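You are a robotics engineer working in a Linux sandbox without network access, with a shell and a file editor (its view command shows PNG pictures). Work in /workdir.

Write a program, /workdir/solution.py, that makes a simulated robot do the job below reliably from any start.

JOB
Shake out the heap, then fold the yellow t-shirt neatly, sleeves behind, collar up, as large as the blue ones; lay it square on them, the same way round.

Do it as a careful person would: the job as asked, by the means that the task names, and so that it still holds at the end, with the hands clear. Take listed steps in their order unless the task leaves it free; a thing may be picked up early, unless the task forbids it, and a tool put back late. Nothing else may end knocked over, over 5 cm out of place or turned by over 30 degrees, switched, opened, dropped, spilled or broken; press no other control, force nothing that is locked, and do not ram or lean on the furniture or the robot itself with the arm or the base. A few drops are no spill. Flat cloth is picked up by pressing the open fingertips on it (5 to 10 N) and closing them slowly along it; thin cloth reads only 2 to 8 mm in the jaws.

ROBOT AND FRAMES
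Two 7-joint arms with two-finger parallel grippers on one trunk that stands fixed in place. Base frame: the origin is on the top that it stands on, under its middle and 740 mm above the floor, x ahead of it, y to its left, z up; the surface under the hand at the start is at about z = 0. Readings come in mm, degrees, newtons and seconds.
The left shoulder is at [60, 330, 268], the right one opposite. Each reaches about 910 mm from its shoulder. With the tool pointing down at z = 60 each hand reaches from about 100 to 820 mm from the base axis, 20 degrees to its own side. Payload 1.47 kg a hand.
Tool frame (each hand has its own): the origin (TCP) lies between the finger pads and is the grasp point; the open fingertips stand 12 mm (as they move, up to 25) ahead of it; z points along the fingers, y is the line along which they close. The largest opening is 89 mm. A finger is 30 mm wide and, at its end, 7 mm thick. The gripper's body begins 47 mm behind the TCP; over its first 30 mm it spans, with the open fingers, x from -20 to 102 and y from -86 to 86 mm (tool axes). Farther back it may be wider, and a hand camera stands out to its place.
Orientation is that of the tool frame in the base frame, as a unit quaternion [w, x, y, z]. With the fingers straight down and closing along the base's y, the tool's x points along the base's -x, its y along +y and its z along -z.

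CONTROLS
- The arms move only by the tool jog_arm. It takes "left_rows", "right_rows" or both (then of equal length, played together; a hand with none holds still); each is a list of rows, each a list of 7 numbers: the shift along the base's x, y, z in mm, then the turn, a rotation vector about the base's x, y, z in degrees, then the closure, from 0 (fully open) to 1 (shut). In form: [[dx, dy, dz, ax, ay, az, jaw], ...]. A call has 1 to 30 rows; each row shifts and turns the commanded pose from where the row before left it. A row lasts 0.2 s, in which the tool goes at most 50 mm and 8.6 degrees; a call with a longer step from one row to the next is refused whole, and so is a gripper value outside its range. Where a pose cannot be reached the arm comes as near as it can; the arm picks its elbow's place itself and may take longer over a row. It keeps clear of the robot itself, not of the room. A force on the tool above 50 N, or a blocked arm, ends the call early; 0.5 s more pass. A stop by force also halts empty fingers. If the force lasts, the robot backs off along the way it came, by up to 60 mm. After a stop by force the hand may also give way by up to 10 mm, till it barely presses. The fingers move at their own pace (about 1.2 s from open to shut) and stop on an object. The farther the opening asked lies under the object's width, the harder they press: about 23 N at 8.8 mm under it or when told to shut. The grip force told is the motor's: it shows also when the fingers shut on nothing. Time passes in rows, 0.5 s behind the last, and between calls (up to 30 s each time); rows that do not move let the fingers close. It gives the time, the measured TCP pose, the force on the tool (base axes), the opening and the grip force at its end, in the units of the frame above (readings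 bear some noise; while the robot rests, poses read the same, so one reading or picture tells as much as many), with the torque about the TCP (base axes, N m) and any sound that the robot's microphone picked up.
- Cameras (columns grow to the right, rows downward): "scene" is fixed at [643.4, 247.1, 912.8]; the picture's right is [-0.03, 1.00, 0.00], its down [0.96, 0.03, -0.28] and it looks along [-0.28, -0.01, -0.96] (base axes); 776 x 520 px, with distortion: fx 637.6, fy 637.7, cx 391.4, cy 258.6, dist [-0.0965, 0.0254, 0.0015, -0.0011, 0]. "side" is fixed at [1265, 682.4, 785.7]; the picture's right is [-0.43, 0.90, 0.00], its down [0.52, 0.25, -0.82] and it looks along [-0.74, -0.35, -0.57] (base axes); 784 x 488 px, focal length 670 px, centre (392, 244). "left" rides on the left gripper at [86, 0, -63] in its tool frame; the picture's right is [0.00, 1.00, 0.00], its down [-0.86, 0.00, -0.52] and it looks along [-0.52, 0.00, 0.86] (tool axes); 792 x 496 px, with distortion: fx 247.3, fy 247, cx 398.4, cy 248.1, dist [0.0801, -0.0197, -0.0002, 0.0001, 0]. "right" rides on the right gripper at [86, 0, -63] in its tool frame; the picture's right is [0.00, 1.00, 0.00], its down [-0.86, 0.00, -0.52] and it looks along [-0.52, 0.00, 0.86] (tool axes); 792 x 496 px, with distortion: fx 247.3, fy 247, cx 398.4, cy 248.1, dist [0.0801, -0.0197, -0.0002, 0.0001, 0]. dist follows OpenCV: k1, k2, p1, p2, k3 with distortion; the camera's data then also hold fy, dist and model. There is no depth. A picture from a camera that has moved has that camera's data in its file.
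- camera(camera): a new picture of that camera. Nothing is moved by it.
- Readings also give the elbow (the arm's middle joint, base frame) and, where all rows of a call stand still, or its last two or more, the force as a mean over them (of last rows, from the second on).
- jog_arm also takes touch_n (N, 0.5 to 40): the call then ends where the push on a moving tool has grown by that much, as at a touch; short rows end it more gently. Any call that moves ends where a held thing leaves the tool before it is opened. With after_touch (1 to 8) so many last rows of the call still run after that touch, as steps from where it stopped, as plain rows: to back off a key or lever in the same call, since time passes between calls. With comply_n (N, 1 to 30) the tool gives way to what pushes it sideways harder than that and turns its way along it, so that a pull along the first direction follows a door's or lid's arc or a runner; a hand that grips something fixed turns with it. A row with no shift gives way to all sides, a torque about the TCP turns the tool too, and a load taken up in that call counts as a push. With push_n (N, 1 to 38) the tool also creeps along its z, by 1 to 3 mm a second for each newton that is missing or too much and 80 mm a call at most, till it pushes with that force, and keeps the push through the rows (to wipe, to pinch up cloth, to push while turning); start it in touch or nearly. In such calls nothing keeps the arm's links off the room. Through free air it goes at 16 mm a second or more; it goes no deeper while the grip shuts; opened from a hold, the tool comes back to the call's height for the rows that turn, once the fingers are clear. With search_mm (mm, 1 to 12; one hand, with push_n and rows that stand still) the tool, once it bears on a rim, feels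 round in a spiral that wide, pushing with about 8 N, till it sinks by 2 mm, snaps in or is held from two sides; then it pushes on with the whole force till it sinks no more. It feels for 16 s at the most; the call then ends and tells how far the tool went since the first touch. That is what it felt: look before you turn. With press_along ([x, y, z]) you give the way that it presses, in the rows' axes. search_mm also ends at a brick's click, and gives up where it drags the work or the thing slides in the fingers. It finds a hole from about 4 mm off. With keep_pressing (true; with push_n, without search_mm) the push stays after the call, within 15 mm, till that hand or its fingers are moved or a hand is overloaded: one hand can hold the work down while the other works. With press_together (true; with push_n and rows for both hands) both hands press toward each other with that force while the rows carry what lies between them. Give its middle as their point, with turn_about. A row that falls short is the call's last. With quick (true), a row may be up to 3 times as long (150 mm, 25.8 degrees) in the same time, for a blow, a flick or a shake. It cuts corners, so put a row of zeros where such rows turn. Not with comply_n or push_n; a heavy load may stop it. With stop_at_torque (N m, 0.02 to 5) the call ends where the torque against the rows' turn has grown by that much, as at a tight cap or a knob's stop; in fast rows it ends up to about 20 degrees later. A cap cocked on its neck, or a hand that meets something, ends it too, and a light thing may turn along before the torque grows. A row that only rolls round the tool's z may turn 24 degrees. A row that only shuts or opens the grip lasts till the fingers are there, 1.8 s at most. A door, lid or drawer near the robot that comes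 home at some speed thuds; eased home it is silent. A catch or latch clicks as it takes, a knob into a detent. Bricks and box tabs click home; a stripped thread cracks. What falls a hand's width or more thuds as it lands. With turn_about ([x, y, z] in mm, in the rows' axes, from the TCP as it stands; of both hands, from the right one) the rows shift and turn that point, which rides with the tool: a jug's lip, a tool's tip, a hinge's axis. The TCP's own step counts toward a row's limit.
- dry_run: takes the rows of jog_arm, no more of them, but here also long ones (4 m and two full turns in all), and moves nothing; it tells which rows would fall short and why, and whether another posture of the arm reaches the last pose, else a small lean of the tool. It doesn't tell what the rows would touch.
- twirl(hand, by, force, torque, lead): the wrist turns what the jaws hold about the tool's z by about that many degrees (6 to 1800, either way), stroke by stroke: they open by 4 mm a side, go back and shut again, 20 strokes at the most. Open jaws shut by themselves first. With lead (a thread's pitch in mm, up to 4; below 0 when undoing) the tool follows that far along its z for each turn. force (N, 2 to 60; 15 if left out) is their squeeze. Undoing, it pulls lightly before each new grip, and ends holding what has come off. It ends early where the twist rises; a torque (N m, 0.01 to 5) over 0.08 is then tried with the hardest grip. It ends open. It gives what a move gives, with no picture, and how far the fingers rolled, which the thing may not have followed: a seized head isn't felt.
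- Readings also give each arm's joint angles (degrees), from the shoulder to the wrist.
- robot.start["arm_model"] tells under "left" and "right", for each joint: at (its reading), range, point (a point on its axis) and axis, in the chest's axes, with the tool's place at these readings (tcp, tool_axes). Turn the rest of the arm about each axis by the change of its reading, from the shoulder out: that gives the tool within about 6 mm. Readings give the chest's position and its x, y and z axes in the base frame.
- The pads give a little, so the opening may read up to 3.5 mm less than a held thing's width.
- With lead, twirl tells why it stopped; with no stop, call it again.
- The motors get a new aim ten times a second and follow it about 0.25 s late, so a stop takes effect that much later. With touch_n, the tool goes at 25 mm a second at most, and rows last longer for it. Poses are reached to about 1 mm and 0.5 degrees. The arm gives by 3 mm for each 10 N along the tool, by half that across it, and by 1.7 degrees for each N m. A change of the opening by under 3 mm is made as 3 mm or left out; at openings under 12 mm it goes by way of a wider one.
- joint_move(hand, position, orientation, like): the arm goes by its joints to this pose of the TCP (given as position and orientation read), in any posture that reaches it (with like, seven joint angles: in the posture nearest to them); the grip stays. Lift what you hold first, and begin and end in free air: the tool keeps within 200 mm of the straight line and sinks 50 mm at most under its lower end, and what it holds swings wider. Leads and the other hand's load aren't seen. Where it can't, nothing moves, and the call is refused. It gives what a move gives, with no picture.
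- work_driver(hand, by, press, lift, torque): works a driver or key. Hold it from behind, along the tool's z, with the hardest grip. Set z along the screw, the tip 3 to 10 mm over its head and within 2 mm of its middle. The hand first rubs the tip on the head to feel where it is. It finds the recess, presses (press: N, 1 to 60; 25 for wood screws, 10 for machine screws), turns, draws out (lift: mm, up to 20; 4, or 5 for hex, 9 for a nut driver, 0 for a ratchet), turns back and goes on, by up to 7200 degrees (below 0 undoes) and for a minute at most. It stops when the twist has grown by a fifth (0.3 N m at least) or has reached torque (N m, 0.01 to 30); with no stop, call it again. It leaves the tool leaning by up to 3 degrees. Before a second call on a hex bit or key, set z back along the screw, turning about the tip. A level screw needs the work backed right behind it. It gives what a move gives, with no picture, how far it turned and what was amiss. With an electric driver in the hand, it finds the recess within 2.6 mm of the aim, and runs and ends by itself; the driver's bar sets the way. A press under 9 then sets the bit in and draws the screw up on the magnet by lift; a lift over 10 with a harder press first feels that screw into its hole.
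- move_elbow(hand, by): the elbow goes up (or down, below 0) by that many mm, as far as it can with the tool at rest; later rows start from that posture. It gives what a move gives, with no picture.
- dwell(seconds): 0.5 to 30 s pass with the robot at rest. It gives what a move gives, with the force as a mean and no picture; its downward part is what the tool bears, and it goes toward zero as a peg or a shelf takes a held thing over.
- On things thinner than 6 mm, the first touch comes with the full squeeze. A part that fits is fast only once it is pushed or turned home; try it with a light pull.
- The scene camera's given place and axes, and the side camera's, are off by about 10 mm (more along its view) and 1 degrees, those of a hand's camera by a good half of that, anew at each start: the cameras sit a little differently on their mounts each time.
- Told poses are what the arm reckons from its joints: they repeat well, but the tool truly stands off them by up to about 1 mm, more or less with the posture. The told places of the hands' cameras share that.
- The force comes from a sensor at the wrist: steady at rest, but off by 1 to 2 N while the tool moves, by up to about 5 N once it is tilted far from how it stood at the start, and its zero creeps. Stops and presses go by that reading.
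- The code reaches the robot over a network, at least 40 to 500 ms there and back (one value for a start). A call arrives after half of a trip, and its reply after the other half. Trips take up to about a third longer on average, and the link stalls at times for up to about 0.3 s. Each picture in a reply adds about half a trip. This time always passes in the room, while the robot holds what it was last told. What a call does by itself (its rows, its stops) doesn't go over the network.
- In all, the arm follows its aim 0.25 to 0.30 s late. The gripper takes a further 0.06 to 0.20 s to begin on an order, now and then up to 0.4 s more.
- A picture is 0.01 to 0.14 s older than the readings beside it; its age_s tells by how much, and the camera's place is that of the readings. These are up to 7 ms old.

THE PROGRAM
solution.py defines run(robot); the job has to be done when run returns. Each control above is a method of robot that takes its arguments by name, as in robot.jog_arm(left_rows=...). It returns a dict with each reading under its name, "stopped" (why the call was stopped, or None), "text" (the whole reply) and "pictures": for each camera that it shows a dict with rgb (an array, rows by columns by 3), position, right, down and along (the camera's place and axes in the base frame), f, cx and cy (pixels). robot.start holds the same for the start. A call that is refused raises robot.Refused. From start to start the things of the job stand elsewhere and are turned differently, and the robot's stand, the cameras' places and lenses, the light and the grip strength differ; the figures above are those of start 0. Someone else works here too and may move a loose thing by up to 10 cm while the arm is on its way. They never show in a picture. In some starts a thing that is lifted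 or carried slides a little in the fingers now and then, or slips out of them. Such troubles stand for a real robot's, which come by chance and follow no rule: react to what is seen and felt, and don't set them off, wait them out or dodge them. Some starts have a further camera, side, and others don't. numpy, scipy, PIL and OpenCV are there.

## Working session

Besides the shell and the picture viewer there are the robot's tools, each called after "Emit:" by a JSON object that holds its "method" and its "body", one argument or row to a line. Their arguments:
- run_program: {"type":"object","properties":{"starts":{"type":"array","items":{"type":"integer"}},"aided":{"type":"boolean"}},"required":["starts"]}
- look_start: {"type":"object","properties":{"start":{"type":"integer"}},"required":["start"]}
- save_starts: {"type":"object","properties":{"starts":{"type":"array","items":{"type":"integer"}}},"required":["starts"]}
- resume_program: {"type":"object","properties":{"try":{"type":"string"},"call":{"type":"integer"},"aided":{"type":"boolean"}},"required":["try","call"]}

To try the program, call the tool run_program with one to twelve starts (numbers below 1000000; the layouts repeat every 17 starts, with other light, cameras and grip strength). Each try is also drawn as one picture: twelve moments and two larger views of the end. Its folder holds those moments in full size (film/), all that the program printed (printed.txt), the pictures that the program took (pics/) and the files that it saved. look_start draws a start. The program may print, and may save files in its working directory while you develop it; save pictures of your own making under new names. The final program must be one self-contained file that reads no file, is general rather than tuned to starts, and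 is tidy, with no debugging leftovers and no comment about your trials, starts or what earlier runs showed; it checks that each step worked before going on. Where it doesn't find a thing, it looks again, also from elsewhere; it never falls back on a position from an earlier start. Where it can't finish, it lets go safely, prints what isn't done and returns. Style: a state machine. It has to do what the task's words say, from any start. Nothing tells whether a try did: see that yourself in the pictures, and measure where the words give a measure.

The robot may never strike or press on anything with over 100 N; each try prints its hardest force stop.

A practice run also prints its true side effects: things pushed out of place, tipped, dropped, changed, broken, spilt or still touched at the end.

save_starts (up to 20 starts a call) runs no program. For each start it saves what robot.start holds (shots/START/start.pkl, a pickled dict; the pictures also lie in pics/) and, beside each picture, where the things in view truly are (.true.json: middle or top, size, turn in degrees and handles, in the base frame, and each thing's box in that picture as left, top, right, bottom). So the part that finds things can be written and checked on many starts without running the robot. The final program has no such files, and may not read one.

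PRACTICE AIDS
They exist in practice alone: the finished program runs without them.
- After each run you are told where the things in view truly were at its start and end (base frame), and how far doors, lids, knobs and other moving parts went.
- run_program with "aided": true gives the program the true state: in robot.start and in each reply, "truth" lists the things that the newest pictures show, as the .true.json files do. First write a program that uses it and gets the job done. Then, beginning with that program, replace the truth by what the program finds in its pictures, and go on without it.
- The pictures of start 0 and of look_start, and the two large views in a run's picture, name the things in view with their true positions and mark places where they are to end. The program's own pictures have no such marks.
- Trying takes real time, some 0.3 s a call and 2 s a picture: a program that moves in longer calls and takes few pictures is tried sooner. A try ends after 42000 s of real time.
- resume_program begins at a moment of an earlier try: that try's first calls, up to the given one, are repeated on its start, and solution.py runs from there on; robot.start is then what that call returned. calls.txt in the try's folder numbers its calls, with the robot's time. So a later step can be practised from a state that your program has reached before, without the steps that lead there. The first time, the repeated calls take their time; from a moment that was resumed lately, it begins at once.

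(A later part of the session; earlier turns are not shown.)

```bash
cd /workdir; sed -n 1,75p runs/007_start2/printed.txt | cut -c1-190; python - <<'E'
import re,glob,collections
T=collections.defaultdict(lambda:[0,0,0,0])
for f in glob.glob('runs/007_start*/printed.txt'):
    for l in open(f):
        m=re.match(r'\d+ (\w+) (\S+) (push)? ?\| think ([\d.]+) real (\d+)/\d+ t [\d.]+\(\+([\d.]+)\)',l)
        if m:
            k=m[1]+(m[3] or ''); t=T[k]; t[0]+=1; t[1]+=float(m[4]); t[2]+=float(m[5]); t[3]+=float(m[6])
for k,v in T.items(): print(k,v)
E
```

```text
clock 01:56:57
room -44.0 625 537
DRY {'stopped': None, 'text': 'left hand would fall short: row 2 (row 2: the arm is stretched; short by 1375.0 mm and 0.0 degrees; no clear posture reaches the last pose from here)', 'left h
finding the pile of blue shirts
1 camera scene  | think 34.8 real 2/37 t 0.0(+0.0) 
2 camera left  | think 0.0 real 1/38 t 0.0(+0.0) 
3 camera right  | think 0.0 real 1/40 t 0.0(+0.0) 
4 camera scene  | think 0.1 real 2/42 t 0.0(+0.0) 
5 camera left  | think 0.0 real 1/43 t 0.0(+0.0) 
6 camera right  | think 0.0 real 1/44 t 0.0(+0.0) 
7 joint_move left  | think 3.0 real 15/62 t 15.8(+15.8)  l[100, 202, 139] w88.8 f1 r[373, -400, 354] w88.8 f0 dq 5
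8 joint_move left  | think 0.0 real 9/71 t 20.1(+4.3)  l[252, 326, 266] w88.8 f0 r[373, -400, 354] w88.8 f0 dq 162
9 joint_move left  | think 1.0 real 7/80 t 23.6(+3.5)  l[97, 549, 279] w88.8 f1 r[373, -400, 354] w88.8 f0 dq 1
10 joint_move left  | think 0.0 real 6/86 t 26.1(+2.5)  l[-171, 411, 299] w88.8 f1 r[373, -400, 354] w88.8 f0 dq 1
11 joint_move left  | think 0.0 real 7/92 t 29.3(+3.2)  l[-218, 539, 264] w88.8 f0 r[373, -400, 354] w88.8 f0 dq 2
12 joint_move left  | think 0.0 real 5/97 t 31.7(+2.4)  l[-41, 460, 320] w88.8 f0 r[373, -400, 354] w88.8 f0 dq 1
REFUSED joint_move it found no way there; nothing moved
13 joint_move right  | think 0.0 real 3/101 t 33.6(+1.9)  l[-42, 460, 319] w88.8 f1 r[296, -241, 471] w88.8 f1 dq 1
14 joint_move right  | think 0.0 real 4/105 t 35.8(+2.2)  l[-41, 460, 319] w88.8 f0 r[124, -207, 553] w88.8 f0 dq 102
15 joint_move right  | think 1.0 real 8/114 t 40.7(+4.9)  l[-42, 460, 319] w88.8 f0 r[51, -140, 861] w88.8 f1 dq 1
16 joint_move right  | think 0.0 real 8/123 t 45.6(+4.9)  l[-42, 460, 319] w88.8 f0 r[-117, 242, 460] w88.8 f0 dq 6
17 camera left  | think 0.0 real 2/125 t 45.6(+0.0) 
18 camera right  | think 0.0 real 2/127 t 45.6(+0.0) 
19 camera scene  | think 0.0 real 2/128 t 45.6(+0.0) 
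20 joint_move left  | think 0.4 real 6/135 t 49.1(+3.5)  l[-135, 450, 222] w88.8 f0 r[-117, 242, 460] w88.8 f0 dq 3
21 joint_move right  | think 0.0 real 3/138 t 50.5(+1.4)  l[-135, 450, 222] w88.8 f1 r[-110, 125, 244] w88.8 f0 dq 2
22 joint_move left  | think 0.0 real 5/143 t 53.1(+2.6)  l[-74, 359, 141] w88.8 f1 r[-109, 126, 244] w88.8 f0 dq 4
23 joint_move left  | think 0.0 real 5/148 t 55.4(+2.3)  l[-292, 278, 239] w88.8 f1 r[-109, 126, 244] w88.8 f0 dq 4
24 camera right  | think 0.0 real 2/150 t 55.4(+0.0) 
25 camera left  | think 0.0 real 1/152 t 55.4(+0.0) 
26 camera scene  | think 0.0 real 2/153 t 55.4(+0.0) 
  PILE [-207.3   89.6    0. ] 47.5 [204.3 224.7]
seeing how the yellow shirt lies
27 joint_move right  | think 1.7 real 8/163 t 59.5(+4.1)  l[-292, 278, 239] w88.8 f1 r[17, 86, 484] w88.8 f1 dq 0
28 joint_move right  | think 0.0 real 5/168 t 61.8(+2.3)  l[-292, 278, 239] w88.8 f1 r[222, -187, 224] w88.8 f0 dq 1
29 joint_move left  | think 0.0 real 9/178 t 66.2(+4.4)  l[-261, 349, 141] w88.8 f0 r[222, -186, 224] w88.8 f0 dq 3
30 joint_move left  | think 0.0 real 5/182 t 68.3(+2.1)  l[58, 520, 237] w88.8 f0 r[222, -186, 224] w88.8 f0 dq 3
31 joint_move left  | think 0.0 real 4/187 t 70.0(+1.7)  l[191, 330, 327] w88.8 f1 r[222, -186, 224] w88.8 f1 dq 0
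32 joint_move left  | think 0.0 real 4/191 t 72.0(+2.0)  l[326, 181, 191] w88.8 f0 r[222, -186, 224] w88.8 f0 dq 1
33 joint_move left  | think 0.0 real 4/195 t 74.0(+2.0)  l[354, 60, 142] w88.8 f0 r[222, -186, 224] w88.8 f0 dq 0
34 joint_move left  | think 0.0 real 4/199 t 75.5(+1.5)  l[328, -77, 212] w88.8 f1 r[222, -186, 224] w88.8 f1 dq 0
35 camera right  | think 0.0 real 1/200 t 75.5(+0.0) 
36 camera left  | think 0.0 real 2/202 t 75.5(+0.0) 
37 camera scene  | think 0.0 real 2/203 t 75.5(+0.0) 
  SEE 1 area 32840 open 0 flat 0 face 0 [] contrast 0.000 None TRUE open 0.18 top 131.0 cross 8
shaking the shirt out
  HOLD one {'r': [352.0, -159.0]} spot [ 640. -122.] 180 top 548 strain [0.0] 2s
38 joint_move left  | think 4.6 real 14/222 t 82.7(+7.2)  l[184, 187, 133] w88.8 f1 r[222, -186, 224] w88.8 f1 dq 1
39 joint_move left  | think 0.0 real 6/228 t 85.0(+2.3)  l[256, 204, 257] w88.8 f0 r[222, -186, 224] w88.8 f0 dq 0
40 joint_move right  | think 0.0 real 14/242 t 87.4(+2.4)  l[256, 204, 256] w88.8 f0 r[352, -160, 138] w88.8 f1 dq 0
41 jog_arm 6  | think 0.0 real 45/287 t 89.3(+1.9)  l[256, 204, 256] w88.8 f0 r[352, -159, 41] w41.9 f1
42 jog_arm 9 push | think 0.0 real 147/434 t 92.6(+3.3)  l[256, 204, 256] w88.8 f0 r[337, -159, 34] w5.0 f6
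43 jog_arm 11  | think 0.0 real 91/525 t 95.5(+2.9)  l[256, 204, 256] w88.8 f0 r[32, -125, 568] w4.3 f1
44 jog_arm 21  | think 0.0 real 118/643 t 100.3(+4.8)  l[256, 204, 257] w88.8 f0 r[616, -122, 36] w5.0 f0
45 camera side  | think 0.0 real 5/648 t 100.3(+0.0) 
46 jog_arm 9  | think 0.0 real 60/708 t 104.2(+3.9)  l[256, 204, 257] w88.8 f0 r[660, -125, 150] w88.8 f1
seeing how the yellow shirt lies
47 joint_move left  | think 0.4 real 5/713 t 106.1(+1.9)  l[263, 33, 338] w88.8 f1 r[660, -125, 150] w88.8 f0 dq 0
48 joint_move right  | think 0.0 real 4/716 t 107.7(+1.6)  l[263, 33, 338] w88.8 f0 r[499, -405, 415] w88.8 f0 dq 2
49 joint_move right  | think 0.0 real 4/720 t 109.6(+1.9)  l[263, 34, 338] w88.8 f0 r[439, -210, 492] w88.8 f0 dq 0
50 camera right  | think 0.0 real 1/722 t 109.6(+0.0) 
51 camera left  | think 0.0 real 2/724 t 109.6(+0.0) 
52 camera scene  | think 0.0 real 1/725 t 109.6(+0.0) 
  SEE 2 area 57192 open 0 flat 0 face 0 [] contrast 0.000 None TRUE open 0.32 top 54.0 cross -25
shaking the shirt out
  HOLD one {'r': [239.0, -115.0]} spot [ 640. -122.] 180 top 548 strain [0.0] 1s
53 joint_move left  | think 1.3 real 7/733 t 112.9(+3.3)  l[292, 210, 262] w88.8 f0 r[439, -210, 492] w88.8 f0 dq 2
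54 joint_move right  | think 0.0 real 7/740 t 116.1(+3.2)  l[292, 210, 263] w88.8 f0 r[239, -116, 138] w88.8 f1 dq 0
55 jog_arm 6  | think 0.0 real 10/750 t 118.0(+1.9)  l[292, 210, 263] w88.8 f0 r[239, -115, 40] w41.6 f0
56 jog_arm 9 push | think 0.0 real 51/801 t 120.8(+2.8)  l[292, 210, 263] w88.8 f0 r[255, -107, 31] w2.6 f7
57 jog_arm 10  | think 0.0 real 44/845 t 123.5(+2.7)  l[292, 210, 263] w88.8 f0 r[30, -129, 569] w2.6 f1
58 jog_arm 22  | think 0.0 real 135/980 t 128.6(+5.1)  l[292, 210, 263] w88.8 f0 r[615, -122, 36] w2.6 f0
59 camera side  | think 0.0 real 4/984 t 128.6(+0.0) 
60 jog_arm 9  | think 0.0 real 60/1044 t 132.3(+3.7)  l[292, 210, 263] w88.8 f0 r[659, -123, 149] w88.8 f0
seeing how the yellow shirt lies
camera [605, 216.6999999999999, 1881.0, 0.0]
joint_move [738, 371.39999999999986, 5760.0, 2251.1999999999994]
jog_arm [345, 4.6000000000000005, 25437.0, 1197.499999999999]
jog_armpush [76, 0.0, 11823.0, 413.90000000000015]
```

```bash
cd /workdir; for d in runs/006_* runs/003_* runs/005_*; do echo $d $(ls -ltr --time-style=+%H:%M:%S $d | awk 'NR==2{print $6} END{print $6}') $(tail -1 $d/calls.txt) $(head -1 $d/printed.txt|cut -c1-30); done; nproc; free -g
```

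```text
runs/006_start0 00:00:00 22:40:06 15 29.2 s jog_arm start 0
runs/006_start10 00:00:00 22:39:25 9 15.3 s camera start 10
runs/006_start12 00:00:00 22:38:54 8 17.1 s camera start 12
runs/006_start13 00:00:00 22:38:30 8 13.5 s camera start 13
runs/006_start16 00:00:00 22:39:20 9 13.7 s camera start 16
runs/006_start2 00:00:00 22:39:05 8 13.6 s camera start 2
runs/006_start3 00:00:00 22:38:34 7 12.1 s camera start 3
runs/006_start4 00:00:00 22:38:37 8 12.5 s camera start 4
runs/006_start5 00:00:00 22:38:38 8 12.1 s camera start 5
runs/006_start6 00:00:00 22:39:21 7 14.9 s camera start 6
runs/006_start7 00:00:00 22:39:21 8 15.4 s camera start 7
runs/006_start9 00:00:00 22:39:40 9 21.1 s camera start 9
runs/003_start0 00:00:00 20:05:11 13 15.7 s camera clock 20:04:18
runs/003_start10 00:00:00 20:21:02 11 48.8 s camera clock 20:04:54
runs/003_start14 00:00:00 20:04:48 9 8.3 s camera clock 20:04:18
runs/003_start15 00:00:00 20:04:48 9 8.2 s camera clock 20:04:18
runs/003_start2 00:00:00 20:15:21 12 23.1 s camera clock 20:04:18
runs/003_start5 00:00:00 20:04:51 13 8.4 s camera clock 20:04:17
runs/003_start6 00:00:00 20:17:16 12 27.9 s camera clock 20:04:54
runs/003_start9 00:00:00 20:13:51 12 21.4 s camera clock 20:04:15
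runs/005_start1 00:00:00 21:32:41 36 85.0 s camera start 1
runs/005_start2 00:00:00 01:31:48 79 187.1 s camera start 2
runs/005_start3 00:00:00 22:07:16 76 181.6 s camera start 3
runs/005_start5 00:00:00 21:59:54 76 177.1 s camera start 5
runs/005_start6 00:00:00 21:53:17 68 172.8 s camera start 6
runs/005_start9 00:00:00 22:03:17 73 183.5 s camera start 9
2
               total        used        free      shared  buff/cache   available
Mem:               3           0           3           0           0           3
Swap:              0           0           0
```

```bash
cd /workdir; cat dev/spots.py dev/mock0.py dev/why.py; cat dev/draw.py; ls -la data; cat q/done/2[3-6].py
```

```text
import sys; sys.path.insert(0,'/workdir/dev')
from lib import *
from mock0 import Kin
PILES={2:(-211,99,50),3:(-262,231,44),4:(-268,172,38),5:(-237,176,20),6:(-201,173,65),7:(-189,150,49),9:(-164,121,61),10:(-172,147,35),12:(-227,122,50),13:(-271,166,27),16:(-295,261,60),15:(-250,-420,45)}
def true_pile(i):
    k=Kin(i); b=[t for t in k.truth if 'blue' in t['name']]
    if b and i%17 not in(15,): return Box(b[0]['centre'],b[0]['yaw']+90,(205,226),41.)
    x,y,a=PILES[i%17]; return Box([x,y,0],a,(205,226),41.)
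def setup(i):
    k=Kin(i); room=k.room; room.pile=true_pile(i); T=[time.time()]; h=Handler(Body(k),room); size=np.array([208.,234.]); T+=[time.time()]
    C=Carrier(h,size); T+=[time.time()]; S=Spots(h,C); T+=[time.time()]; S.T=np.diff(T); return k,h,C,S,size
def canvas(room,h):
    im=np.full((440,440,3),255,'u1'); px=lambda p:np.stack([220-p[...,1]/4.6,240-p[...,0]/4.6],-1).astype('i4')
    c=np.array([(room.end-a)*room.axes[0]+(room.wall-b)*room.axes[1] for a,b in((0,0),(1430,0),(1430,810),(0,810))]); cv2.fillPoly(im,[px(c)],(190,215,225)); cv2.line(im,px(c[0]),px(c[1]),(0,0,0),3)
    for p,r in h.posts: cv2.circle(im,px(p),int(r/4.6),(60,60,60),-1)
    cv2.fillPoly(im,[px(room.pile.corners())],(200,140,60)); cv2.circle(im,px(room.pile.at([0,100])),4,(90,40,0),-1); return im,px
def info(p): return p and {hd[0]:(round(float(x.strain),1),round(np.degrees(np.arccos(-x.frames[1][2,2])))) for hd,x in p[1].items()}
class HH: span,hang,width=300,450,340
if __name__=='__main__':
    ims=[]
    for i in map(int,sys.argv[1:]):
        k,h,C,S,size=setup(i); im,px=canvas(h.room,h)
        L={s:S.layings(HANDS,HH,lambda side:S.folding+1000*(side!=s))[0] for s in(1,-1)}; c,f,paths=min(L.values(),key=lambda l:l[0])
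        print(i,S.T,{s:(round(l[0]),l[1].origin[:2].round().tolist(),int(l[1].angle),int(l[2]['left'][0,2])) for s,l in L.items()})
        cv2.polylines(im,[px(f.at(pattern()[:len(pattern())//2])),px(f.at(pattern()[len(pattern())//2:]))],False,(0,140,220),2)
        for (held,tg),out in zip([side_fold(f,s,104) for s in(1,-1)]+[half_fold(f,234)],(f.side,-f.side,f.up)):
            t=time.time(); ways=h.hands_for([(Grip(a,out,FOLD_OPENING),b) for a,b in zip(held,tg)]); print('   fold %.0f'%fold_cost(h,held,tg).min(),info(h.plan_any([o for _,o in ways],fold_keys)),'%.0fs'%(time.time()-t),end='')
        print(); shirt=Box(f.at([0,117]),f.angle+180,size)
        for step in range(3):
            t=time.time()
            for n,(c,goal,options) in enumerate(C.moves(shirt)[:4]):
                p=h.plan_any(options,lambda *a:draw_keys(h.room,*a))
                if p: break
            print('   move',n,'%.1f'%c,info(p),'misfit %.0f'%C.misfit(goal),'%.0fs'%(time.time()-t),end='')
            if not p: break
            for x in p[1].values(): cv2.polylines(im,[px(x.positions[:-2])],False,(0,0,255) if len(p[1])==1 else (0,140,0),1)
            shirt=goal; cv2.polylines(im,[px(goal.corners())],True,(0,0,0),1)
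            if C.misfit(goal)<15: break
        print(flush=True); cv2.putText(im,str(i),(5,20),0,.7,(0,0,0),2); ims.append(im)
    while len(ims)%3: ims.append(ims[0]*0)
    cv2.imwrite('/tmp/m.jpg',np.vstack([np.hstack(ims[i:i+3]) for i in range(0,len(ims),3)]))
"""kinematics-only stand-in for the robot: catches exceptions"""
import sys; sys.path.insert(0,'/workdir/dev')
from lib import *
class Refused(Exception): pass
class Kin:
    Refused=Refused
    def __init__(s,i):
        s.start=start(i); s.arms=arms_of(s.start); s.q={h:np.radians(s.start[h+'_joint angles']) for h in HANDS}; s.w={h:88.8 for h in HANDS}; s.t=0
        a,e,w=ROOMS[i%17]; s.room=Room(a,e,w); s.pl=Planner(s.arms,s.room); s.minc=999; s.i=i
        th={}
        for f in glob.glob(f'/workdir/shots/{i}/pics/*.true.json'):
            for t in json.load(open(f))['things']: th[(t['name'],t['centre'][2])]=t
        s.truth=s.start['truth']=sorted(th.values(),key=lambda t:(t['name'][0]!='y',-t['centre'][2]))
    def reply(s,stopped=None):
        r=dict(stopped=stopped,text='',time=round(s.t,1),truth=s.truth)
        for h in HANDS:
            p,R=s.arms[h].pose(s.q[h][None]); x,y,z,w=Rotation.from_matrix(R[0]).as_quat()
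            r.update({h+'_position':p[0].tolist(),h+'_orientation':[w,x,y,z],h+'_joint angles':np.degrees(s.q[h]).tolist(),h+'_width':max(s.w[h],4),h+'_force':[0,0,0],h+'_gripper_force':0})
        return r
    def check(s,what):
        c=min(s.pl.clearance(h,s.q[h][None],s.arms[other(h)].spheres(s.q[other(h)][None])[0])[0] for h in HANDS)
        if c<10 and c<s.minc-3: print('   MOCK clearance',round(c),what,{h:(round(s.room.gaps(s.arms[h].spheres(s.q[h][None])[0])[4:].min()),int(s.room.gaps(s.arms[h].spheres(s.q[h][None])[0])[4:].argmin()+4),round(s.pl.clearance(h,s.q[h][None])[0]),s.arms[h].pose(s.q[h][None])[0][0].round().tolist()) for h in HANDS})
        s.minc=c if c<10 else 999
    def jog_arm(s,left_rows=None,right_rows=None,quick=False,**k):
        rows={h:np.array(r) for h,r in(('left',left_rows),('right',right_rows)) if r is not None}
        cmd={h:[a[0] for a in s.arms[h].pose(s.q[h][None])] for h in rows}; n=len(next(iter(rows.values())))
        assert n<=30 and not(quick and 'push_n' in k)
        for j in range(n):
            for h,r in rows.items():
                assert norm(r[j,:3])<=50*(1+2*quick) and norm(r[j,3:6])<=8.6*(1+2*quick) and 0<=r[j,6]<=1,r[j]
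                cmd[h]=[cmd[h][0]+r[j,:3],spin(np.radians(r[j,3:6]))@cmd[h][1]]
                q,m=s.arms[h].follow(s.q[h][None],*cmd[h],4); s.q[h]=q[0]; s.w[h]=89*(1-r[j,6])
                if m[0]>10: print('   MOCK miss',h,m)
            s.check('jog')
        s.t+=n*.2+.5; return s.reply()
    def joint_move(s,hand,position,orientation,like):
        a=s.q[hand]; b=np.radians(like)
        for t in np.linspace(0,1,12): s.q[hand]=a+t*(b-a); s.check('jm')
        s.t+=1.5+np.abs(b-a).max()*1.5; return s.reply()
    def dwell(s,seconds): s.t+=seconds; return s.reply()
    def camera(s,camera):
        p=dict(s.start['pictures'][camera])
        if camera in HANDS:
            P,R=[a[0] for a in s.arms[camera].pose(s.q[camera][None])]; ax=CAMERA_AXES@R.T
            p.update(position=P+R@CAMERA_PLACE,right=ax[0],down=ax[1],along=ax[2])
        v=View(p); im=np.zeros_like(p['rgb']); im[:]=(130,120,100)
        cv2.fillPoly(im,[v.project(np.array(s.truth[0]['corners'])*[1,1,0]).astype('i4')],(150,120,40)); p['rgb']=im
        return dict(stopped=None,text='',pictures={camera:p},truth=s.truth)
from spots import *
def why(h,c,others):
    arm=h.body.arms[c.hand]; q=c.postures; cen=arm.spheres(q); room=h.room.gaps(cen)[:,4:]
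    own=sphere_gaps(cen[:,WRIST:],RADII[WRIST:],cen[:,:SHOULDER+1],RADII[:SHOULDER+1])+5; ot=sphere_gaps(cen,RADII,others,RADII)
    sp=np.degrees(np.minimum(q-arm.limits[:,0],arm.limits[:,1]-q))
    print(' ',c.hand,'strain %.1f'%c.strain)
    for k in range(len(q)):
        m=norm(arm.pose(q[k:k+1])[0][0]-c.positions[k]); s=[f'{n} {v.min():.0f}@{v.argmin()+o}' for n,v,o,l in(('room',room[k],4,18),('own',own[k],WRIST,18),('other',ot[k],0,18),('joint',sp[k],1,4)) if v.min()<l]+[f'miss {m:.0f}']*int(m>5)
        if s: print('     ',k,c.positions[k].round(),*s)
def spy(h):
    old=h.planner.shape
    def shape(hand,keys,others,**k):
        c=old(hand,keys,others,**k)
        if c.strain>10: why(h,c,others)
        return c
    h.planner.shape=shape
if __name__=='__main__':
    k,h,C,S,size=setup(5); spy(h); f=Frame([555,46,0],216.); held,tg=half_fold(f,234)
    ways=h.hands_for([(Grip(a,f.up,FOLD_OPENING),b) for a,b in zip(held,tg)]); print([w[0] for w in ways]); print(info(h.plan_any([ways[0][1]],fold_keys)))
    k,h,C,S,size=setup(9); spy(h); f=Frame([610,-37,0],204.); shirt=Box(f.at([0,117]),f.angle+180,size)
    for c,goal,options in C.moves(shirt)[:2]: print(c,[list(o) for o in options]); print(info(h.plan_any(options,lambda *a:draw_keys(h.room,*a))))
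"""pictures of the local cloth as they come out on a chart"""
from cloth import *
import scipy.sparse as sp
from scipy import ndimage as ndi
@jit
def raster(P:'V',A:'V',B:'V',tri:'I',nt:'i',zb:'F',oa:'V',ob:'V',cnt:'V',size:'i'):
    top=float(size-1)
    for t in range(nt):
        e=t*4
        a=tri[e]
        b=tri[e+1]
        c=tri[e+2]
        pa=P[a]
        e1=P[b]-pa
        e2=P[c]-pa
        det=X(e1)*Y(e2)-Y(e1)*X(e2)
        if abs(det)<1e-6:
            continue
        lo=floor(max(min(min(pa,P[b]),P[c]),-1.))+1.
        hi=floor(min(max(max(pa,P[b]),P[c]),top))+1.
        flag=EW*(float(tri[e+3])*2.)
        if det>0.:
            flag+=EW
        det=1./det
        for j in range(int(Y(lo)),int(Y(hi))):
            dy=float(j)-Y(pa)
            for i in range(int(X(lo)),int(X(hi))):
                dx=float(i)-X(pa)
                u=(dx*Y(e2)-dy*X(e2))*det
                v=(dy*X(e1)-dx*Y(e1))*det
                s=1.-u-v
                if min(min(u,v),s)>=0.:
                    k=j*size+i
                    q=A[a]*s+A[b]*u+A[c]*v
                    cnt[k]+=q+EZ*dot(q,q)+EW
                    z=Z(pa+e1*u+e2*v)
                    if z>zb[k]:
                        zb[k]=z
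                        oa[k]=q+flag
                        ob[k]=B[a]*s+B[b]*u+B[c]*v
def subdivide(c):
    """Loop subdivision as a sparse matrix, rims and seams as creases; panels get their own vertices"""
    if hasattr(c,'sub'): return c.sub
    n=c.n; T=c.tri; rows=[]; mid={}; nb=[[] for _ in range(n)]; cr=[[] for _ in range(n)]
    for (a,b),o in c.E.items():
        crease=len(o)==1 or T[o[0][1],3]!=T[o[1][1],3]; k=mid[a,b]=mid[b,a]=n+len(mid)//2; nb[a].append(b); nb[b].append(a)
        if crease: rows+=[(k,a,.5),(k,b,.5)]; cr[a].append(b); cr[b].append(a)
        else: rows+=[(k,a,.42),(k,b,.42),(k,o[0][0],.08),(k,o[1][0],.08)]
    for i in range(n):
        if len(cr[i])>2: rows.append((i,i,1))
        else: o=cr[i] or nb[i]; w=.17 if cr[i] else .25; rows+=[(i,i,1-w)]+[(i,j,w/len(o)) for j in o]
    r=np.array(rows); S=sp.csr_matrix((r[:,2],(r[:,0].astype(int),r[:,1].astype(int))))
    t=np.array([q for a,b,d,f in T for q in((a,mid[a,b],mid[a,d],f),(b,mid[b,d],mid[a,b],f),(d,mid[a,d],mid[b,d],f),(mid[a,b],mid[b,d],mid[a,d],f))])
    key,inv=np.unique(t[:,:3]*2+t[:,3:],return_inverse=True); t[:,:3]=inv.reshape(-1,3); S=S[key//2].astype('f4')
    A=np.zeros((S.shape[0],4),'f4'); A[:,:2]=S@c.uv; c.sub=S,np.ascontiguousarray(t,'i4'),A; return c.sub
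def textures():
    """maps over (x+280, y+10) for back and front: stitching, ribs, hem band, seam"""
    out=[]
    for front in(0,1):
        def dist(*lines):
            im=np.ones((1000,1120),'u1')
            for l in lines:
                for s in(1,-1): cv2.polylines(im,[((np.array(l)*[s,1]+[280,10])*2).round().astype('i4')],False,0,1)
            return cv2.distanceTransform(im,cv2.DIST_L2,5)[::2,::2]/2
        t=np.linspace(0,1,20)[:,None]; arm=dist((1-t)**2*SHO+2*t*(1-t)*np.array([122,345])+t*t*PIT)
        hem=dist([(0,0),HEM],[CUFF,TIP]); neck=dist(neckline(front)); seam=dist([HEM,PIT,CUFF],[TIP,SHO,HPS]); g=lambda d,w:np.exp(-(d/w)**2/2)
        yy,xx=np.mgrid[-10:490,-280:280]; ribs=np.sin(np.arctan2(xx,(505 if front else 600)-yy)*(68 if front else 125))*(neck<15)
        out.append(np.stack([g(hem-13.5,1.3),g(arm,1.1)+.8*g(arm-5.5,1.),g(neck-15,1.3)+.7*g(neck-21,1.)+.45*(ribs+.3*(neck<15)),g(seam,1.3)+.6*g(seam-5.5,1.),hem<13.5,np.minimum(np.minimum(hem,neck),9)/9],-1).astype('f4'))
    return np.concatenate(out)
TEX=textures(); TEXA,TEXB=np.ascontiguousarray(TEX[...,:4]),np.ascontiguousarray(TEX[...,4:])
def geometry(c,x,origin,step,size,eye=None,plane=0.):
    """origin: place of pixel (0,0); columns along x, rows along y. Gives height, (u,v,.,2*front+outside), normal, layers"""
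    S,t,A=subdivide(c); P=np.zeros((S.shape[0],4),'f4'); P[:,:3]=S@x[:,:3].astype('f4'); N=np.zeros_like(P); normals(P,t,len(t),N,len(P))
    if eye is not None: P[:,:2]=eye[:2]+(P[:,:2]-eye[:2])*((eye[2]-plane)/np.maximum(eye[2]-P[:,2:3],20))
    P[:,:2]=(P[:,:2]-origin[:2])/step+1e-3
    z=np.full((size,size),-1,'f4'); a,b,cnt=np.zeros((3,size,size,4),'f4'); raster(P,A,N,t,len(t),z,a,b,cnt,size)
    return z,a,b,cnt
def blobs(rng,size,k): return cv2.resize(rng.normal(size=(k,k)).astype('f4'),(size,size),interpolation=cv2.INTER_CUBIC)
def shade(z,a,b,step,rng):
    """linear brightness of the cloth (about 1 on flat cloth) and of the table"""
    U=rng.uniform; size=len(z); mask=z>0; z=np.maximum(z,0); flag=a[...,3]; front=flag>1.5; outer=flag-2*front>.5
    m=np.stack([a[...,0]+280,a[...,1]+10+500*front],-1).astype('f4'); t=cv2.remap(TEXA,m,None,cv2.INTER_LINEAR); t2=cv2.remap(TEXB,m,None,cv2.INTER_LINEAR)
    k=U(.22,.55); alb=1-np.minimum(t@(k*U(.7,1.3,4)*[.9,1,1,.8]).astype('f4'),.7); alb*=1-(~outer)*(U(0,.15)+U(.15,.45)*t2[...,0])
    n=b[...,:3]*np.where(outer,1,-1).astype('f4')[...,None]; n[...,0]+=blobs(rng,size,40)*U(0,.05); n[...,1]+=blobs(rng,size,40)*U(0,.05); n/=np.sqrt((n*n).sum(-1,keepdims=True))+1e-6; n[~mask]=(0,0,1)
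    ao=np.zeros_like(z); zz=z+mask*U(0,3)
    for sig,w in((2.2,.25),(5,.3),(12,.3),(28,.2)): ao+=w*U(.5,1.6)*np.clip((cv2.GaussianBlur(zz,(0,0),max(sig/step,.5))-zz)/sig,0,1.2)
    ao=np.exp(-ao*U(1.5,4.5)); lum=(.45+.55*np.abs(n[...,2]))*ao*U(.3,.8); tot=0.
    for _ in range(rng.integers(1,4)):
        an,el,w=U(0,6.3),U(.7,1.5),U(.1,.5); L=np.array([np.cos(an)*np.cos(el),np.sin(an)*np.cos(el),np.sin(el)],'f4'); sh=np.zeros_like(z)
        for d in(3,7,13,22):
            sh=np.maximum(sh,cv2.warpAffine(z,np.array([[1,0,-d*np.cos(an)/step],[0,1,-d*np.sin(an)/step]]),(size,size))-z-d*np.tan(el)-U(0,2))
        sh=cv2.GaussianBlur(np.clip(sh/3,0,1),(0,0),U(1.5,4)/step); lit=1-np.clip((blobs(rng,size,rng.integers(4,10))-U(.2,1.8))*U(1,5),0,1)
        lum=lum+w*np.maximum(n@L,0)*(1-sh)*lit*(.5+.5*ao)
    lum=lum/np.median(lum[mask]) if mask.any() else lum
    return (lum*np.where(mask,alb,1)).astype('f4')
def picture(c,x,origin,step,size,rng,eye=None):
    z,a,b,cnt=geometry(c,x,origin,step,size,eye); lum=shade(z,a,b,step,rng)**(1/2.2)
    return np.clip(lum[...,None]*np.where((z>0)[...,None],[150,122,32],[118,111,92]),0,255).astype('u1')
def top(c,x=None,half=330,step=2.,marks=True,centre=None,seed=0):
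    """as chart_picture shows it: x up, y left; BGR"""
    x=c.x if x is None else x; o=((x[:,:2].min(0)+x[:,:2].max(0))/2 if centre is None else np.array(centre)[:2])-half; size=int(2*half/step)
    im=np.ascontiguousarray(picture(c,x,o,step,size,np.random.default_rng(seed))[...,::-1].transpose(1,0,2)[::-1,::-1])
    for k,i in c.marks.items() if marks else():
        q=(x[i,:2]-o)/step; p=(int(size-1-q[1]),int(size-1-q[0])); cv2.circle(im,p,2,(255,0,0),-1); cv2.putText(im,k,(p[0]+3,p[1]-3),0,.35,(255,255,255),1)
    return im
def sideview(c,az=0,x=None,half=330,step=2.):
    x=(c.x if x is None else x)[:,:3]; a=np.radians(az); m=(x.min(0)+x.max(0))/2; d=x-m
    return top(c,np.c_[d[:,2],d[:,1]*np.cos(a)-d[:,0]*np.sin(a),-(d[:,0]*np.cos(a)+d[:,1]*np.sin(a))+300].astype('f4'),half,step)
def sheet(ims,cols,out='/tmp/m.jpg'):
    ims=list(ims)
    while len(ims)%cols: ims.append(ims[0]*0)
    cv2.imwrite(out,np.vstack([np.hstack(ims[i:i+cols]) for i in range(0,len(ims),cols)]),[cv2.IMWRITE_JPEG_QUALITY,90])

TARGETS={'H':((152,20),30),'S':((232,330),38),'A':((136,408),32),'N':((30,450),45)}
def heat(sums,step):
    """how good a grip each pixel is for each target, for both sides: (4,2,size,size)"""
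    b=cv2.GaussianBlur(sums,(0,0),7/step); n=np.maximum(b[...,3],1e-3); m=b/n[...,None]; cover=np.clip((cv2.GaussianBlur((sums[...,3]>0).astype('f4'),(0,0),7/step)-.45)*2.5,0,1)
    return np.array([[np.exp(-np.maximum(m[...,2]-2*(m[...,0]*u*sg+m[...,1]*v)+u*u+v*v-150,0)/(2*w*w))*cover for sg in(1,-1)] for (u,v),w in TARGETS.values()])
total 30372
drwxr-xr-x  3 agent agent     4096 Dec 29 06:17 .
drwxr-xr-x 10 agent agent     4096 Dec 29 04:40 ..
-rw-r--r--  1 agent agent 20767903 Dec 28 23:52 g1.pkl
-rw-r--r--  1 agent agent  9964784 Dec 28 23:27 g2.pkl
drwxr-xr-x  2 agent agent     4096 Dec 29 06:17 src_007
-rw-r--r--  1 agent agent   175519 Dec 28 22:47 t0.net
-rw-r--r--  1 agent agent   175519 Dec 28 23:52 t1.net
L=X(robot,1,(287,59,164))
if hasattr(robot,'c'): L.see('start',F1.at(pattern())[pattern()[:,1]<330])
else: L.outline=pickle.load(open(glob.glob('/workdir/runs/014*/see_start.pkl')[0],'rb'))[0]
F=fit_pattern(L.outline,pattern()[pattern()[:,1]<230],[F1]); print(F.origin,F.angle)
spot=Frame([258,380,0],344); hh_lay2(L,F,spot); L.see('laid',spot.at(pattern()))
sp=Spread(L.outline,L.views,1); F=sp.frame; print('SPREAD',F.origin,F.angle,np.array(sp.flaws)*10,sp.face,getattr(sp,'contrast',None)); folds={}
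for side in(1,-1):
    for n in range(3):
        ups,outs=side_profile(L.outline,F,side)
        if outs.max()<120: break
        if n==0: k=(outs-500*((ups<290)|(ups>400))).argmax(); g=Grip(F.at([side*(outs[k]-3),ups[k]])+3*UP,side*F.side)
        else: k=(outs-ups/20).argmax(); g=Grip(F.at([side*outs[k],ups[k]+6])+3*UP,side*F.side,np.clip((outs[k]-107)/2.2,8,11))
        x,y=F.local(g.held); fold2(L,[g],[F.at([side*min(214-side*x,side*x-10),y])+(15+10*(n==0 and side<0))*UP],f's{side}_{n}')
        L.see(f's{side}_{n}',F.at(pattern()),6); F=refit(L,F,folds,side)
    folds[side]=np.median(side_profile(L.outline,F,side)[1])
F=refit(L,F,folds,0); F=Frame(F.at([(folds[1]-folds[-1])/2,0]),F.angle)
g=[Grip(F.at([x,200+L.outline.extent(F.at((x,200)),F.up)])+5*UP,F.up,12) for x in(86,-86)]
fold2(L,g,[mirror(F,x,1,236,26) for x in g],'half',height=8,speed=240,snap=True); L.see('half',ring(F.at([0,117]),190),15,half=220)
b=L.outline.box().facing(F.angle+180); print('BOX',b.origin,b.angle,b.size); L.side('packet')
h=L.handler; pile=L.room.pile; g=Grip(b.origin-b.up*L.outline.extent(b.origin,-b.up)+5*UP,-b.up,14); goal=pile.at([0,-116+30])
g,c=h.plan_any([o for _,o in h.hands_for([(g,(goal,-pile.up,41))])],hang_keys); describe(c); L.take(g,c,15)
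L.rows(c).along(c,[2],120).play(); L.snap('dragged',[*c,L.cam])
L.rows(c).along(c,[3,4],220).play(); L.grip('hang'); L.snap('hang',[*HANDS,'scene',L.cam])
L.rows(c).along(c,[5,6],200).rest(2).along(c,[7,8,9],200).play(); L.snap('laid',[*c,L.cam]); let_go2(L,c)
L.see('pile',ring(pile.origin,190),55,half=220); b=L.outline.box().facing(pile.angle); print('BOX',pile.local(b.origin),b.angle-pile.angle,b.size); L.side('end')
L=X(robot,1,(287,59,164))
if hasattr(robot,'c'): L.see('start',F1.at(pattern())[pattern()[:,1]<330])
else: L.outline=pickle.load(open(glob.glob('/workdir/runs/015*/see_start.pkl')[0],'rb'))[0]
F=fit_pattern(L.outline,pattern()[pattern()[:,1]<230],[F1]); print(F.origin,F.angle)
spot=Frame([258,380,0],344); hh_lay3(L,F,spot); L.see('laid',spot.at(pattern())); h=L.handler
sp=Spread(L.outline,L.views,1); F=sp.frame; print('SPREAD',F.origin,F.angle,np.array(sp.flaws)*10,sp.face,getattr(sp,'contrast',None)); folds={}
def job(F,side,what):
    ups,outs=side_profile(L.outline,F,side); hem=100-L.outline.extent(F.at([side*130,100]),-F.up)
    if what=='s': k=(outs-500*((ups<290)|(ups>400))).argmax(); g=Grip(F.at([side*(outs[k]-3),ups[k]])+3*UP,side*F.side)
    elif what=='h': g=Grip(F.at([side*L.outline.extent(F.at([0,hem+16]),side*F.side),hem+16])+3*UP,side*F.side,9)
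    else: k=(outs-ups/20).argmax(); g=Grip(F.at([side*outs[k],ups[k]+6])+3*UP,side*F.side,np.clip((outs[k]-107)/2.2,8,11))
    x,y=F.local(g.held); return g,F.at([side*min(218-side*x,side*x-10),y])+(11+12*(what=='s' and side<0))*UP
for side in(1,-1):
    jobs=[job(F,side,w) for w in 'hs']
    todo=['hs'] if h.plan_any([o for _,o in h.hands_for(jobs)],fold_keys) else ['h','s']
    for n,what in enumerate(todo+['x']):
        if what=='x' and side_profile(L.outline,F,side)[1].max()<124: break
        fold2(L,*zip(*[job(F,side,w) for w in what]),f's{side}_{what}')
        L.see(f's{side}_{what}',F.at(pattern()),6); F=refit(L,F,folds,side)
    folds[side]=np.median(side_profile(L.outline,F,side)[1])
F=refit(L,F,folds,0); F=Frame(F.at([(folds[1]-folds[-1])/2,0]),F.angle); hem=100-L.outline.extent(F.at([0,100]),-F.up)
for xs in((84,-84),(78,-78),(70,-84),(84,-70),(70,-70)):
    g=[Grip(F.at([x,200+L.outline.extent(F.at((x,200)),F.up)])+5*UP,F.up,12) for x in xs]; t=[mirror(F,x,1,237+hem/2,24) for x in g]
    if h.plan_any([o for _,o in h.hands_for(list(zip(g,t)))],fold_keys): break
fold2(L,g,t,'half',height=8,speed=240,snap=True); L.see('half',ring(F.at([0,117]),190),15,half=220)
b=L.outline.box().facing(F.angle+180); print('BOX',b.origin,b.angle,b.size); L.side('packet')
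pile=L.room.pile; g=Grip(b.origin-b.up*L.outline.extent(b.origin,-b.up)+5*UP,-b.up,14); goal=pile.at([0,-116+30])
g,c=h.plan_any([o for _,o in h.hands_for([(g,(goal,-pile.up,41))])],hang_keys); describe(c); L.take(g,c,15)
L.rows(c).along(c,[2],120).play(); L.snap('dragged',[*c,L.cam])
L.rows(c).along(c,[3,4],220).play(); L.grip('hang'); L.snap('hang',[*HANDS,'scene',L.cam])
L.rows(c).along(c,[5,6],200).rest(2).along(c,[7,8,9],200).play(); L.snap('laid',[*c,L.cam]); let_go2(L,c)
L.see('pile',ring(pile.origin,190),55,half=220); b=L.outline.box().facing(pile.angle); print('BOX',pile.local(b.origin),b.angle-pile.angle,b.size); L.side('end')
L=X(robot,1,(287,59,164)); L.outline=pickle.load(open('/workdir/runs/016_start1/see_s-1_s.pkl','rb'))[0]; F=Frame([266.8,395.5,0],344.7); pile=L.room.pile
half(L,F); b=look_packet(L,'half',F.at([0,110]),F.angle+180)
try:
    tow(L,Grip(b.origin-b.up*L.outline.extent(b.origin,-b.up)+8*UP,-b.up,12),100,0,tag='mid'); b=look_packet(L,'mid',b.origin-100*b.up,b.angle)
except Exception: traceback.print_exc(file=sys.stdout); L.handler.let_go_anywhere()
try:
    g=corner_grip(L,b,(-1,-1)); tow(L,g,130,-15); b=look_packet(L,'tow',b.origin+130*g.outward,b.angle-8)
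except Exception: traceback.print_exc(file=sys.stdout); L.handler.let_go_anywhere()
jobs=[(corner_grip(L,b,(s,1),45,15),(b,pile,41)) for s in(1,-1)]
do(L,best_plan(L.handler,jobs,lift_keys),'lift',15,260,[5]); b=look_packet(L,'pile',pile.origin,pile.angle,55); print(pile.local(b.origin))
import lab
L=X(robot,1,(287,59,164)); L.outline=pickle.load(open('/workdir/runs/016_start1/see_s-1_s.pkl','rb'))[0]; F=Frame([266.8,395.5,0],344.7); pile=L.room.pile
lab.fold_keys3=fold_keys4
half(L,F,over=35); b=look_packet(L,'half',F.at([0,110]),F.angle+180,22)
e=np.array([-L.outline.extent(b.origin,-b.side),0]); g=Grip(b.at(e)+8*UP,-b.side,14); held=b.local(g.held); st=b.toward(pile,np.linspace(0,1,6)); p=st.at(held[None])[:,0]
p[0]+=15*g.outward; p[:,2]=[45,72,72,68,64,58]
do(L,best_plan(L.handler,[(g,(p,st.angle+90))],track_keys),'side',20,150,[4]); b=look_packet(L,'pile',pile.origin,pile.angle,22); print(pile.local(b.origin))
```

```bash
cd /workdir; cat > dev/pol.py <<'E'
"""on-policy states of the local cloth: the net chooses, the oracle now and then"""
import sys; sys.path.insert(0,'/workdir/dev')
import gen,acts,net,os,pickle,time,itertools
from net import Net
import numpy as np
from lib import norm,bearing,unit,heading
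WORTH={'HH':(1.,362),'AA':(.62,360),'SS':(.55,520),'AS':(.55,440),'HS':(.5,520),'AH':(.42,510)}
def choose(o,p,rng,stale):
    mid=o.rim+14*o.inward; ok=o.inside(mid)>6; peaks=[]
    for k,part in enumerate('HSA'):
        ch=(p[:,k]+norm(o.rim-o.centre)/1e4)*ok*rng.uniform(.9,1,len(p))
        for _ in range(3):
            b=ch.argmax()
            if ch[b]: peaks.append((part,min(ch[b],1),b))
            ch=ch*(norm(mid-mid[b])>70)
    found=[(.1+.15*c,'one',[i]) for _,c,i in peaks]
    for (a,ca,i),(b,cb,j) in itertools.combinations(peaks,2):
        name=''.join(sorted(a+b)); w,span=WORTH[name]
        if 170<norm(mid[i]-mid[j])<span: found.append((w*ca*cb+.18*(ca+cb-2*ca*cb),name,[i,j]))
    w,name,idx=max(found,key=lambda f:f[0]*rng.uniform(.85,1.15)*.55**stale.get(f[1],0))
    return name,[mid[i] for i in idx],[bearing(o.inward[i]) for i in idx]
def run(seed,until,netname):
    rng=np.random.default_rng(seed); f=open(f'/workdir/data/g{seed}.pkl','ab')
    while time.time()<until and not os.path.exists('/workdir/data/stop'):
        try: N=pickle.load(open(f'/workdir/data/{netname}.net','rb'))
        except Exception: time.sleep(1); continue
        mi=int(rng.integers(len(gen.MESHES))); c=gen.make(mi,rng); acts.heap(c,rng); act=dict(kind='heap'); stale={}; last=None; area=0
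        for k in range(12):
            shift=np.r_[c.x[:,:2].mean(0),0]; c.set(c.x[:,:3]-shift); s=gen.Seen(c)
            if not np.isfinite(c.x).all() or s.area<15000: break
            if 'left' in act: act['left']=act['left']-shift
            pickle.dump(dict(mi=mi,k=k,x=c.x[:,:3].astype('f2'),area=s.area,cross=c.cross,best={a:b[0] for a,b in s.best.items()},par=(c.ell,c.mu,c.mug,c.th),policy=netname,**act),f); f.flush()
            if s.area>160000: break
            stale={act['kind']:stale.get(act['kind'],0)+1} if s.area<1.1*area else {}; area=s.area
            o,_=net.observe(c,c.x,rng); kind,p,a=choose(o,N(o),rng,stale); slip=rng.random()<.03
            def spy(h,ahead):
                if slip: c.drop(int(rng.integers(len(p))))
            sign=int(rng.choice([-1,1])); h=acts.pick(c,p,[x+rng.normal()*10 for x in a],rng,sign,'jerk' if len(p)>1 else None,spy=spy,speed=rng.uniform(280,420))
            act=dict(kind=kind,slip=slip,uv=h.uv,span=getattr(h,'span',0),hang=getattr(h,'hang',0),sign=sign,ahead=getattr(h,'ahead',None),left=h.p.copy())
if __name__=='__main__': run(int(sys.argv[1]),time.time()+float(sys.argv[2]),sys.argv[3])
E
rm -f data/stop; export OPENBLAS_NUM_THREADS=1 OMP_NUM_THREADS=1; nohup nice python dev/pol.py 3 40000 t1 > /tmp/pol3.log 2>&1 &
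sleep 45; cat /tmp/pol3.log; ls -la data; python - <<'E'
import sys; sys.path.insert(0,'/workdir/dev')
import gen,collections,numpy as np
D=gen.load(); print(len(D))
S=collections.defaultdict(list)
for d in D:
    k=d['kind']; k=''.join(sorted(x[0] for x in k.split('-'))) if k[0] in 'HSA' and len(k)!=2 or k[1] in '01' else k
    S[k].append((d['area'],min(d['best']['H0'],d['best']['H1']),min(d['best']['S0'],d['best']['S1']),min(d['best']['A0'],d['best']['A1'])))
for k,v in S.items(): v=np.array(v); print(k,len(v),v.mean(0).round(2),(v[:,0]>150000).mean().round(2))
E
```

```text
total 30600
drwxr-xr-x  3 agent agent     4096 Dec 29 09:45 .
drwxr-xr-x 10 agent agent     4096 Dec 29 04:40 ..
-rw-r--r--  1 agent agent 20767903 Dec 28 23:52 g1.pkl
-rw-r--r--  1 agent agent  9964784 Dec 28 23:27 g2.pkl
-rw-r--r--  1 agent agent   233098 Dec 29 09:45 g3.pkl
drwxr-xr-x  2 agent agent     4096 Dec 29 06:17 src_007
-rw-r--r--  1 agent agent   175519 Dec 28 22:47 t0.net
-rw-r--r--  1 agent agent   175519 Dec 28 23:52 t1.net
4420
heap 665 [3.66222e+04 1.00000e-01 1.90000e-01 1.20000e-01] 0.0
tip 405 [7.042311e+04 1.800000e-01 3.200000e-01 2.600000e-01] 0.0
SS 148 [1.1013114e+05 8.6000000e-01 8.6000000e-01 1.2000000e-01] 0.0
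HH 690 [1.5046242e+05 8.5000000e-01 8.2000000e-01 9.4000000e-01] 0.74
H 82 [6.9776e+04 2.2000e-01 2.8000e-01 3.3000e-01] 0.0
S 95 [7.070451e+04 1.200000e-01 5.500000e-01 2.500000e-01] 0.0
AA 815 [1.4205829e+05 8.9000000e-01 7.4000000e-01 8.5000000e-01] 0.39
HS 222 [1.1523077e+05 2.5000000e-01 8.7000000e-01 8.9000000e-01] 0.17
tips 542 [1.0742677e+05 5.0000000e-01 5.4000000e-01 5.5000000e-01] 0.12
fold 405 [1.1065051e+05 4.7000000e-01 4.3000000e-01 4.7000000e-01] 0.13
AH 169 [1.0011617e+05 5.8000000e-01 3.8000000e-01 7.1000000e-01] 0.05
AS 128 [1.2151475e+05 8.2000000e-01 7.2000000e-01 3.4000000e-01] 0.04
A 48 [7.157433e+04 3.400000e-01 1.100000e-01 2.600000e-01] 0.0
trail 1 [7.008e+04 2.000e-02 0.000e+00 1.300e-01] 0.0
one 5 [6.75552e+04 3.80000e-01 2.70000e-01 3.70000e-01] 0.0
```

```bash
cd /workdir; cat > /tmp/reach2.py <<'E'
import sys; sys.path.insert(0,'/workdir/dev')
from spots import *
# where can the right hand be, coming from the front of the pole, at several heights (any lean up to a limit)?
k=Kin(2); room=k.room; room.pile=true_pile(2); pl=Planner(k.arms,room); arm=k.arms['right']; rng=np.random.default_rng(0)
xs=np.arange(-400,101,50.); ys=np.arange(-100,401,50.)
for z,maxlean in((60,45),(170,60),(290,80)):
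    print('z',z,'(rows x, columns y)',ys)
    for x in xs:
        row=[]
        for y in ys:
            n=260; lean=rng.uniform(0,maxlean,n); tow=rng.uniform(90,260,n); yaw=rng.uniform(0,360,n); fr=tool_down(yaw,lean,tow); P=np.tile([x,y,z],(n,1))
            q,m=arm.postures(P,fr,rng.uniform(-1.4,1.4,n)); s=pl.strain('right',q,m,pl.columns['left'])
            c=arm.spheres(q)[:,8:]; 
            # in front of the pole: where the arm crosses y=0, it is ahead of the pole
            i=np.abs(c[...,1]).argmin(1); p=c[np.arange(n),i]; front=p[:,0]>-5-155*(p[:,2]-120)/660
            f=np.where(front,s,99); b=np.where(~front,s,99); row.append('%2.0f/%2.0f'%(min(f.min(),99),min(b.min(),99)))
        print('%5d'%x,*row)
E
export OPENBLAS_NUM_THREADS=1; time python /tmp/reach2.py
```

```text
z 60 (rows x, columns y) [-100.  -50.    0.   50.  100.  150.  200.  250.  300.  350.  400.]
 -400 99/ 0 99/ 0 57/ 0 38/ 0 20/ 0 15/ 0 13/ 0  8/ 0 24/ 0 37/ 0 75/45
 -350 78/ 0 62/ 0 53/ 0 32/ 0  6/ 0  7/ 0  5/ 0  9/ 0  7/ 0 19/ 0 26/18
 -300 80/ 0 99/ 0 21/ 0 10/ 0  4/ 0  1/ 0  5/ 0  0/ 0  1/ 6  2/ 3  2/31
 -250 46/ 0 99/ 0 21/ 0 18/ 0  0/ 0  0/ 0  0/ 1  1/26  1/16  3/15  2/79
 -200 99/ 0 36/ 0 12/ 1  3/ 7  1/14  0/11  0/17  1/15  3/57  1/77 10/71
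 -150 61/ 0 55/ 1 30/24 13/30  1/29  0/33  0/40  3/42  1/57  5/93 11/79
 -100 43/ 0 59/ 7 57/55 10/25  0/34  0/44  0/50  0/64  1/79 10/99 17/81
  -50  8/ 9 33/23 58/58 13/37  0/19  0/70  0/64  1/78  8/99 17/99 47/99
    0  2/14 26/43 73/75 18/57  0/46  0/99  0/99  1/99 11/99 47/99 78/99
   50  0/17  9/65 47/82  7/79  0/99  0/99  0/99  0/99 30/99 60/99 46/99
  100  0/99  0/99  3/99  0/99  0/99  0/99  0/99  0/99 12/99 20/99  7/99
z 170 (rows x, columns y) [-100.  -50.    0.   50.  100.  150.  200.  250.  300.  350.  400.]
 -400 69/ 0 64/ 0 67/ 0 35/ 0 10/ 0  2/ 0  0/ 0  0/ 0  0/ 0 15/ 0 14/ 0
 -350 99/ 0 24/ 0 40/ 0  3/ 0  0/ 0  0/ 0  1/ 0  0/ 0  0/ 0  0/ 0  2/ 0
 -300 99/ 0 33/ 0 10/ 0  1/ 0  0/ 0  0/ 0  1/ 0  4/ 0  1/ 1  0/ 6  2/ 0
 -250 97/ 0  8/ 0  0/ 0  0/ 0  1/ 0  0/ 9  0/ 5  3/ 2  0/ 2  2/ 2  2/68
 -200 49/ 0  1/ 0  1/ 0  0/ 0  0/ 0  0/ 2  0/19  0/21  1/36  3/29  6/86
 -150 28/ 0 17/ 0  7/ 0  1/ 5  0/ 5  0/ 0  0/49  1/25  2/49  6/73 16/89
 -100  9/ 0 23/ 7 19/16  5/ 5  1/ 6  0/51  0/87  3/66  8/81 27/99 23/99
  -50  0/ 0 10/20 36/44  6/13  1/32  0/99  4/99 11/99 37/99 56/99 62/99
    0  0/ 7  1/48 16/61  0/65  0/99  0/99  0/99 26/99 53/99 94/99 99/99
   50  0/99  0/99  0/99  0/99  0/99  0/99  0/99 12/99 62/99 97/99 99/99
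  100  0/99  0/99  0/99  0/99  0/99  0/99  0/99  4/99 27/99 39/99 39/99
z 290 (rows x, columns y) [-100.  -50.    0.   50.  100.  150.  200.  250.  300.  350.  400.]
 -400 99/ 0 59/ 0 38/ 0 35/ 0  3/ 0  0/ 0  0/ 0  0/ 0  8/ 0  5/ 0  2/ 0
 -350 30/ 0  2/ 0  0/ 0  0/ 0  0/ 0  0/ 0  0/ 0  0/ 0  1/ 0  0/ 0  0/ 0
 -300 29/ 0  3/ 0  0/ 0  0/ 0  0/ 0  1/ 0  0/ 0  5/ 2  2/ 5  0/ 0  3/ 0
 -250 24/ 0 11/ 0  0/ 0  0/ 0  0/ 0  0/ 0  0/ 1  0/ 0  0/ 8  0/ 9  1/ 0
 -200 27/ 0  2/ 0  3/ 0  0/ 0  0/ 0  0/ 0  0/ 8  0/18  0/ 9  0/51  1/ 6
 -150  0/ 0 12/ 0 11/ 0  0/ 7  0/ 1  0/ 8  0/28  0/87  0/77  1/59  4/46
 -100  0/ 0  4/ 1 30/17  3/33  0/21  0/73  0/81  3/79  7/78  9/99 28/79
  -50  0/ 0  2/ 6 36/52  3/57  0/47  0/99  1/99  6/99 28/82 63/80 75/99
    0  0/45  0/77  1/59  0/65  0/89  0/99  0/99 16/99 59/99 99/99 99/99
   50  0/44  0/99  0/99  0/99  0/99  0/99  0/99 18/99 64/99 99/99 97/99
  100  0/34  0/99  0/99  0/99  0/99  0/99  0/99 18/99 43/99 74/99 43/99
real	0m10.352s
user	0m9.742s
sys	0m0.463s
```

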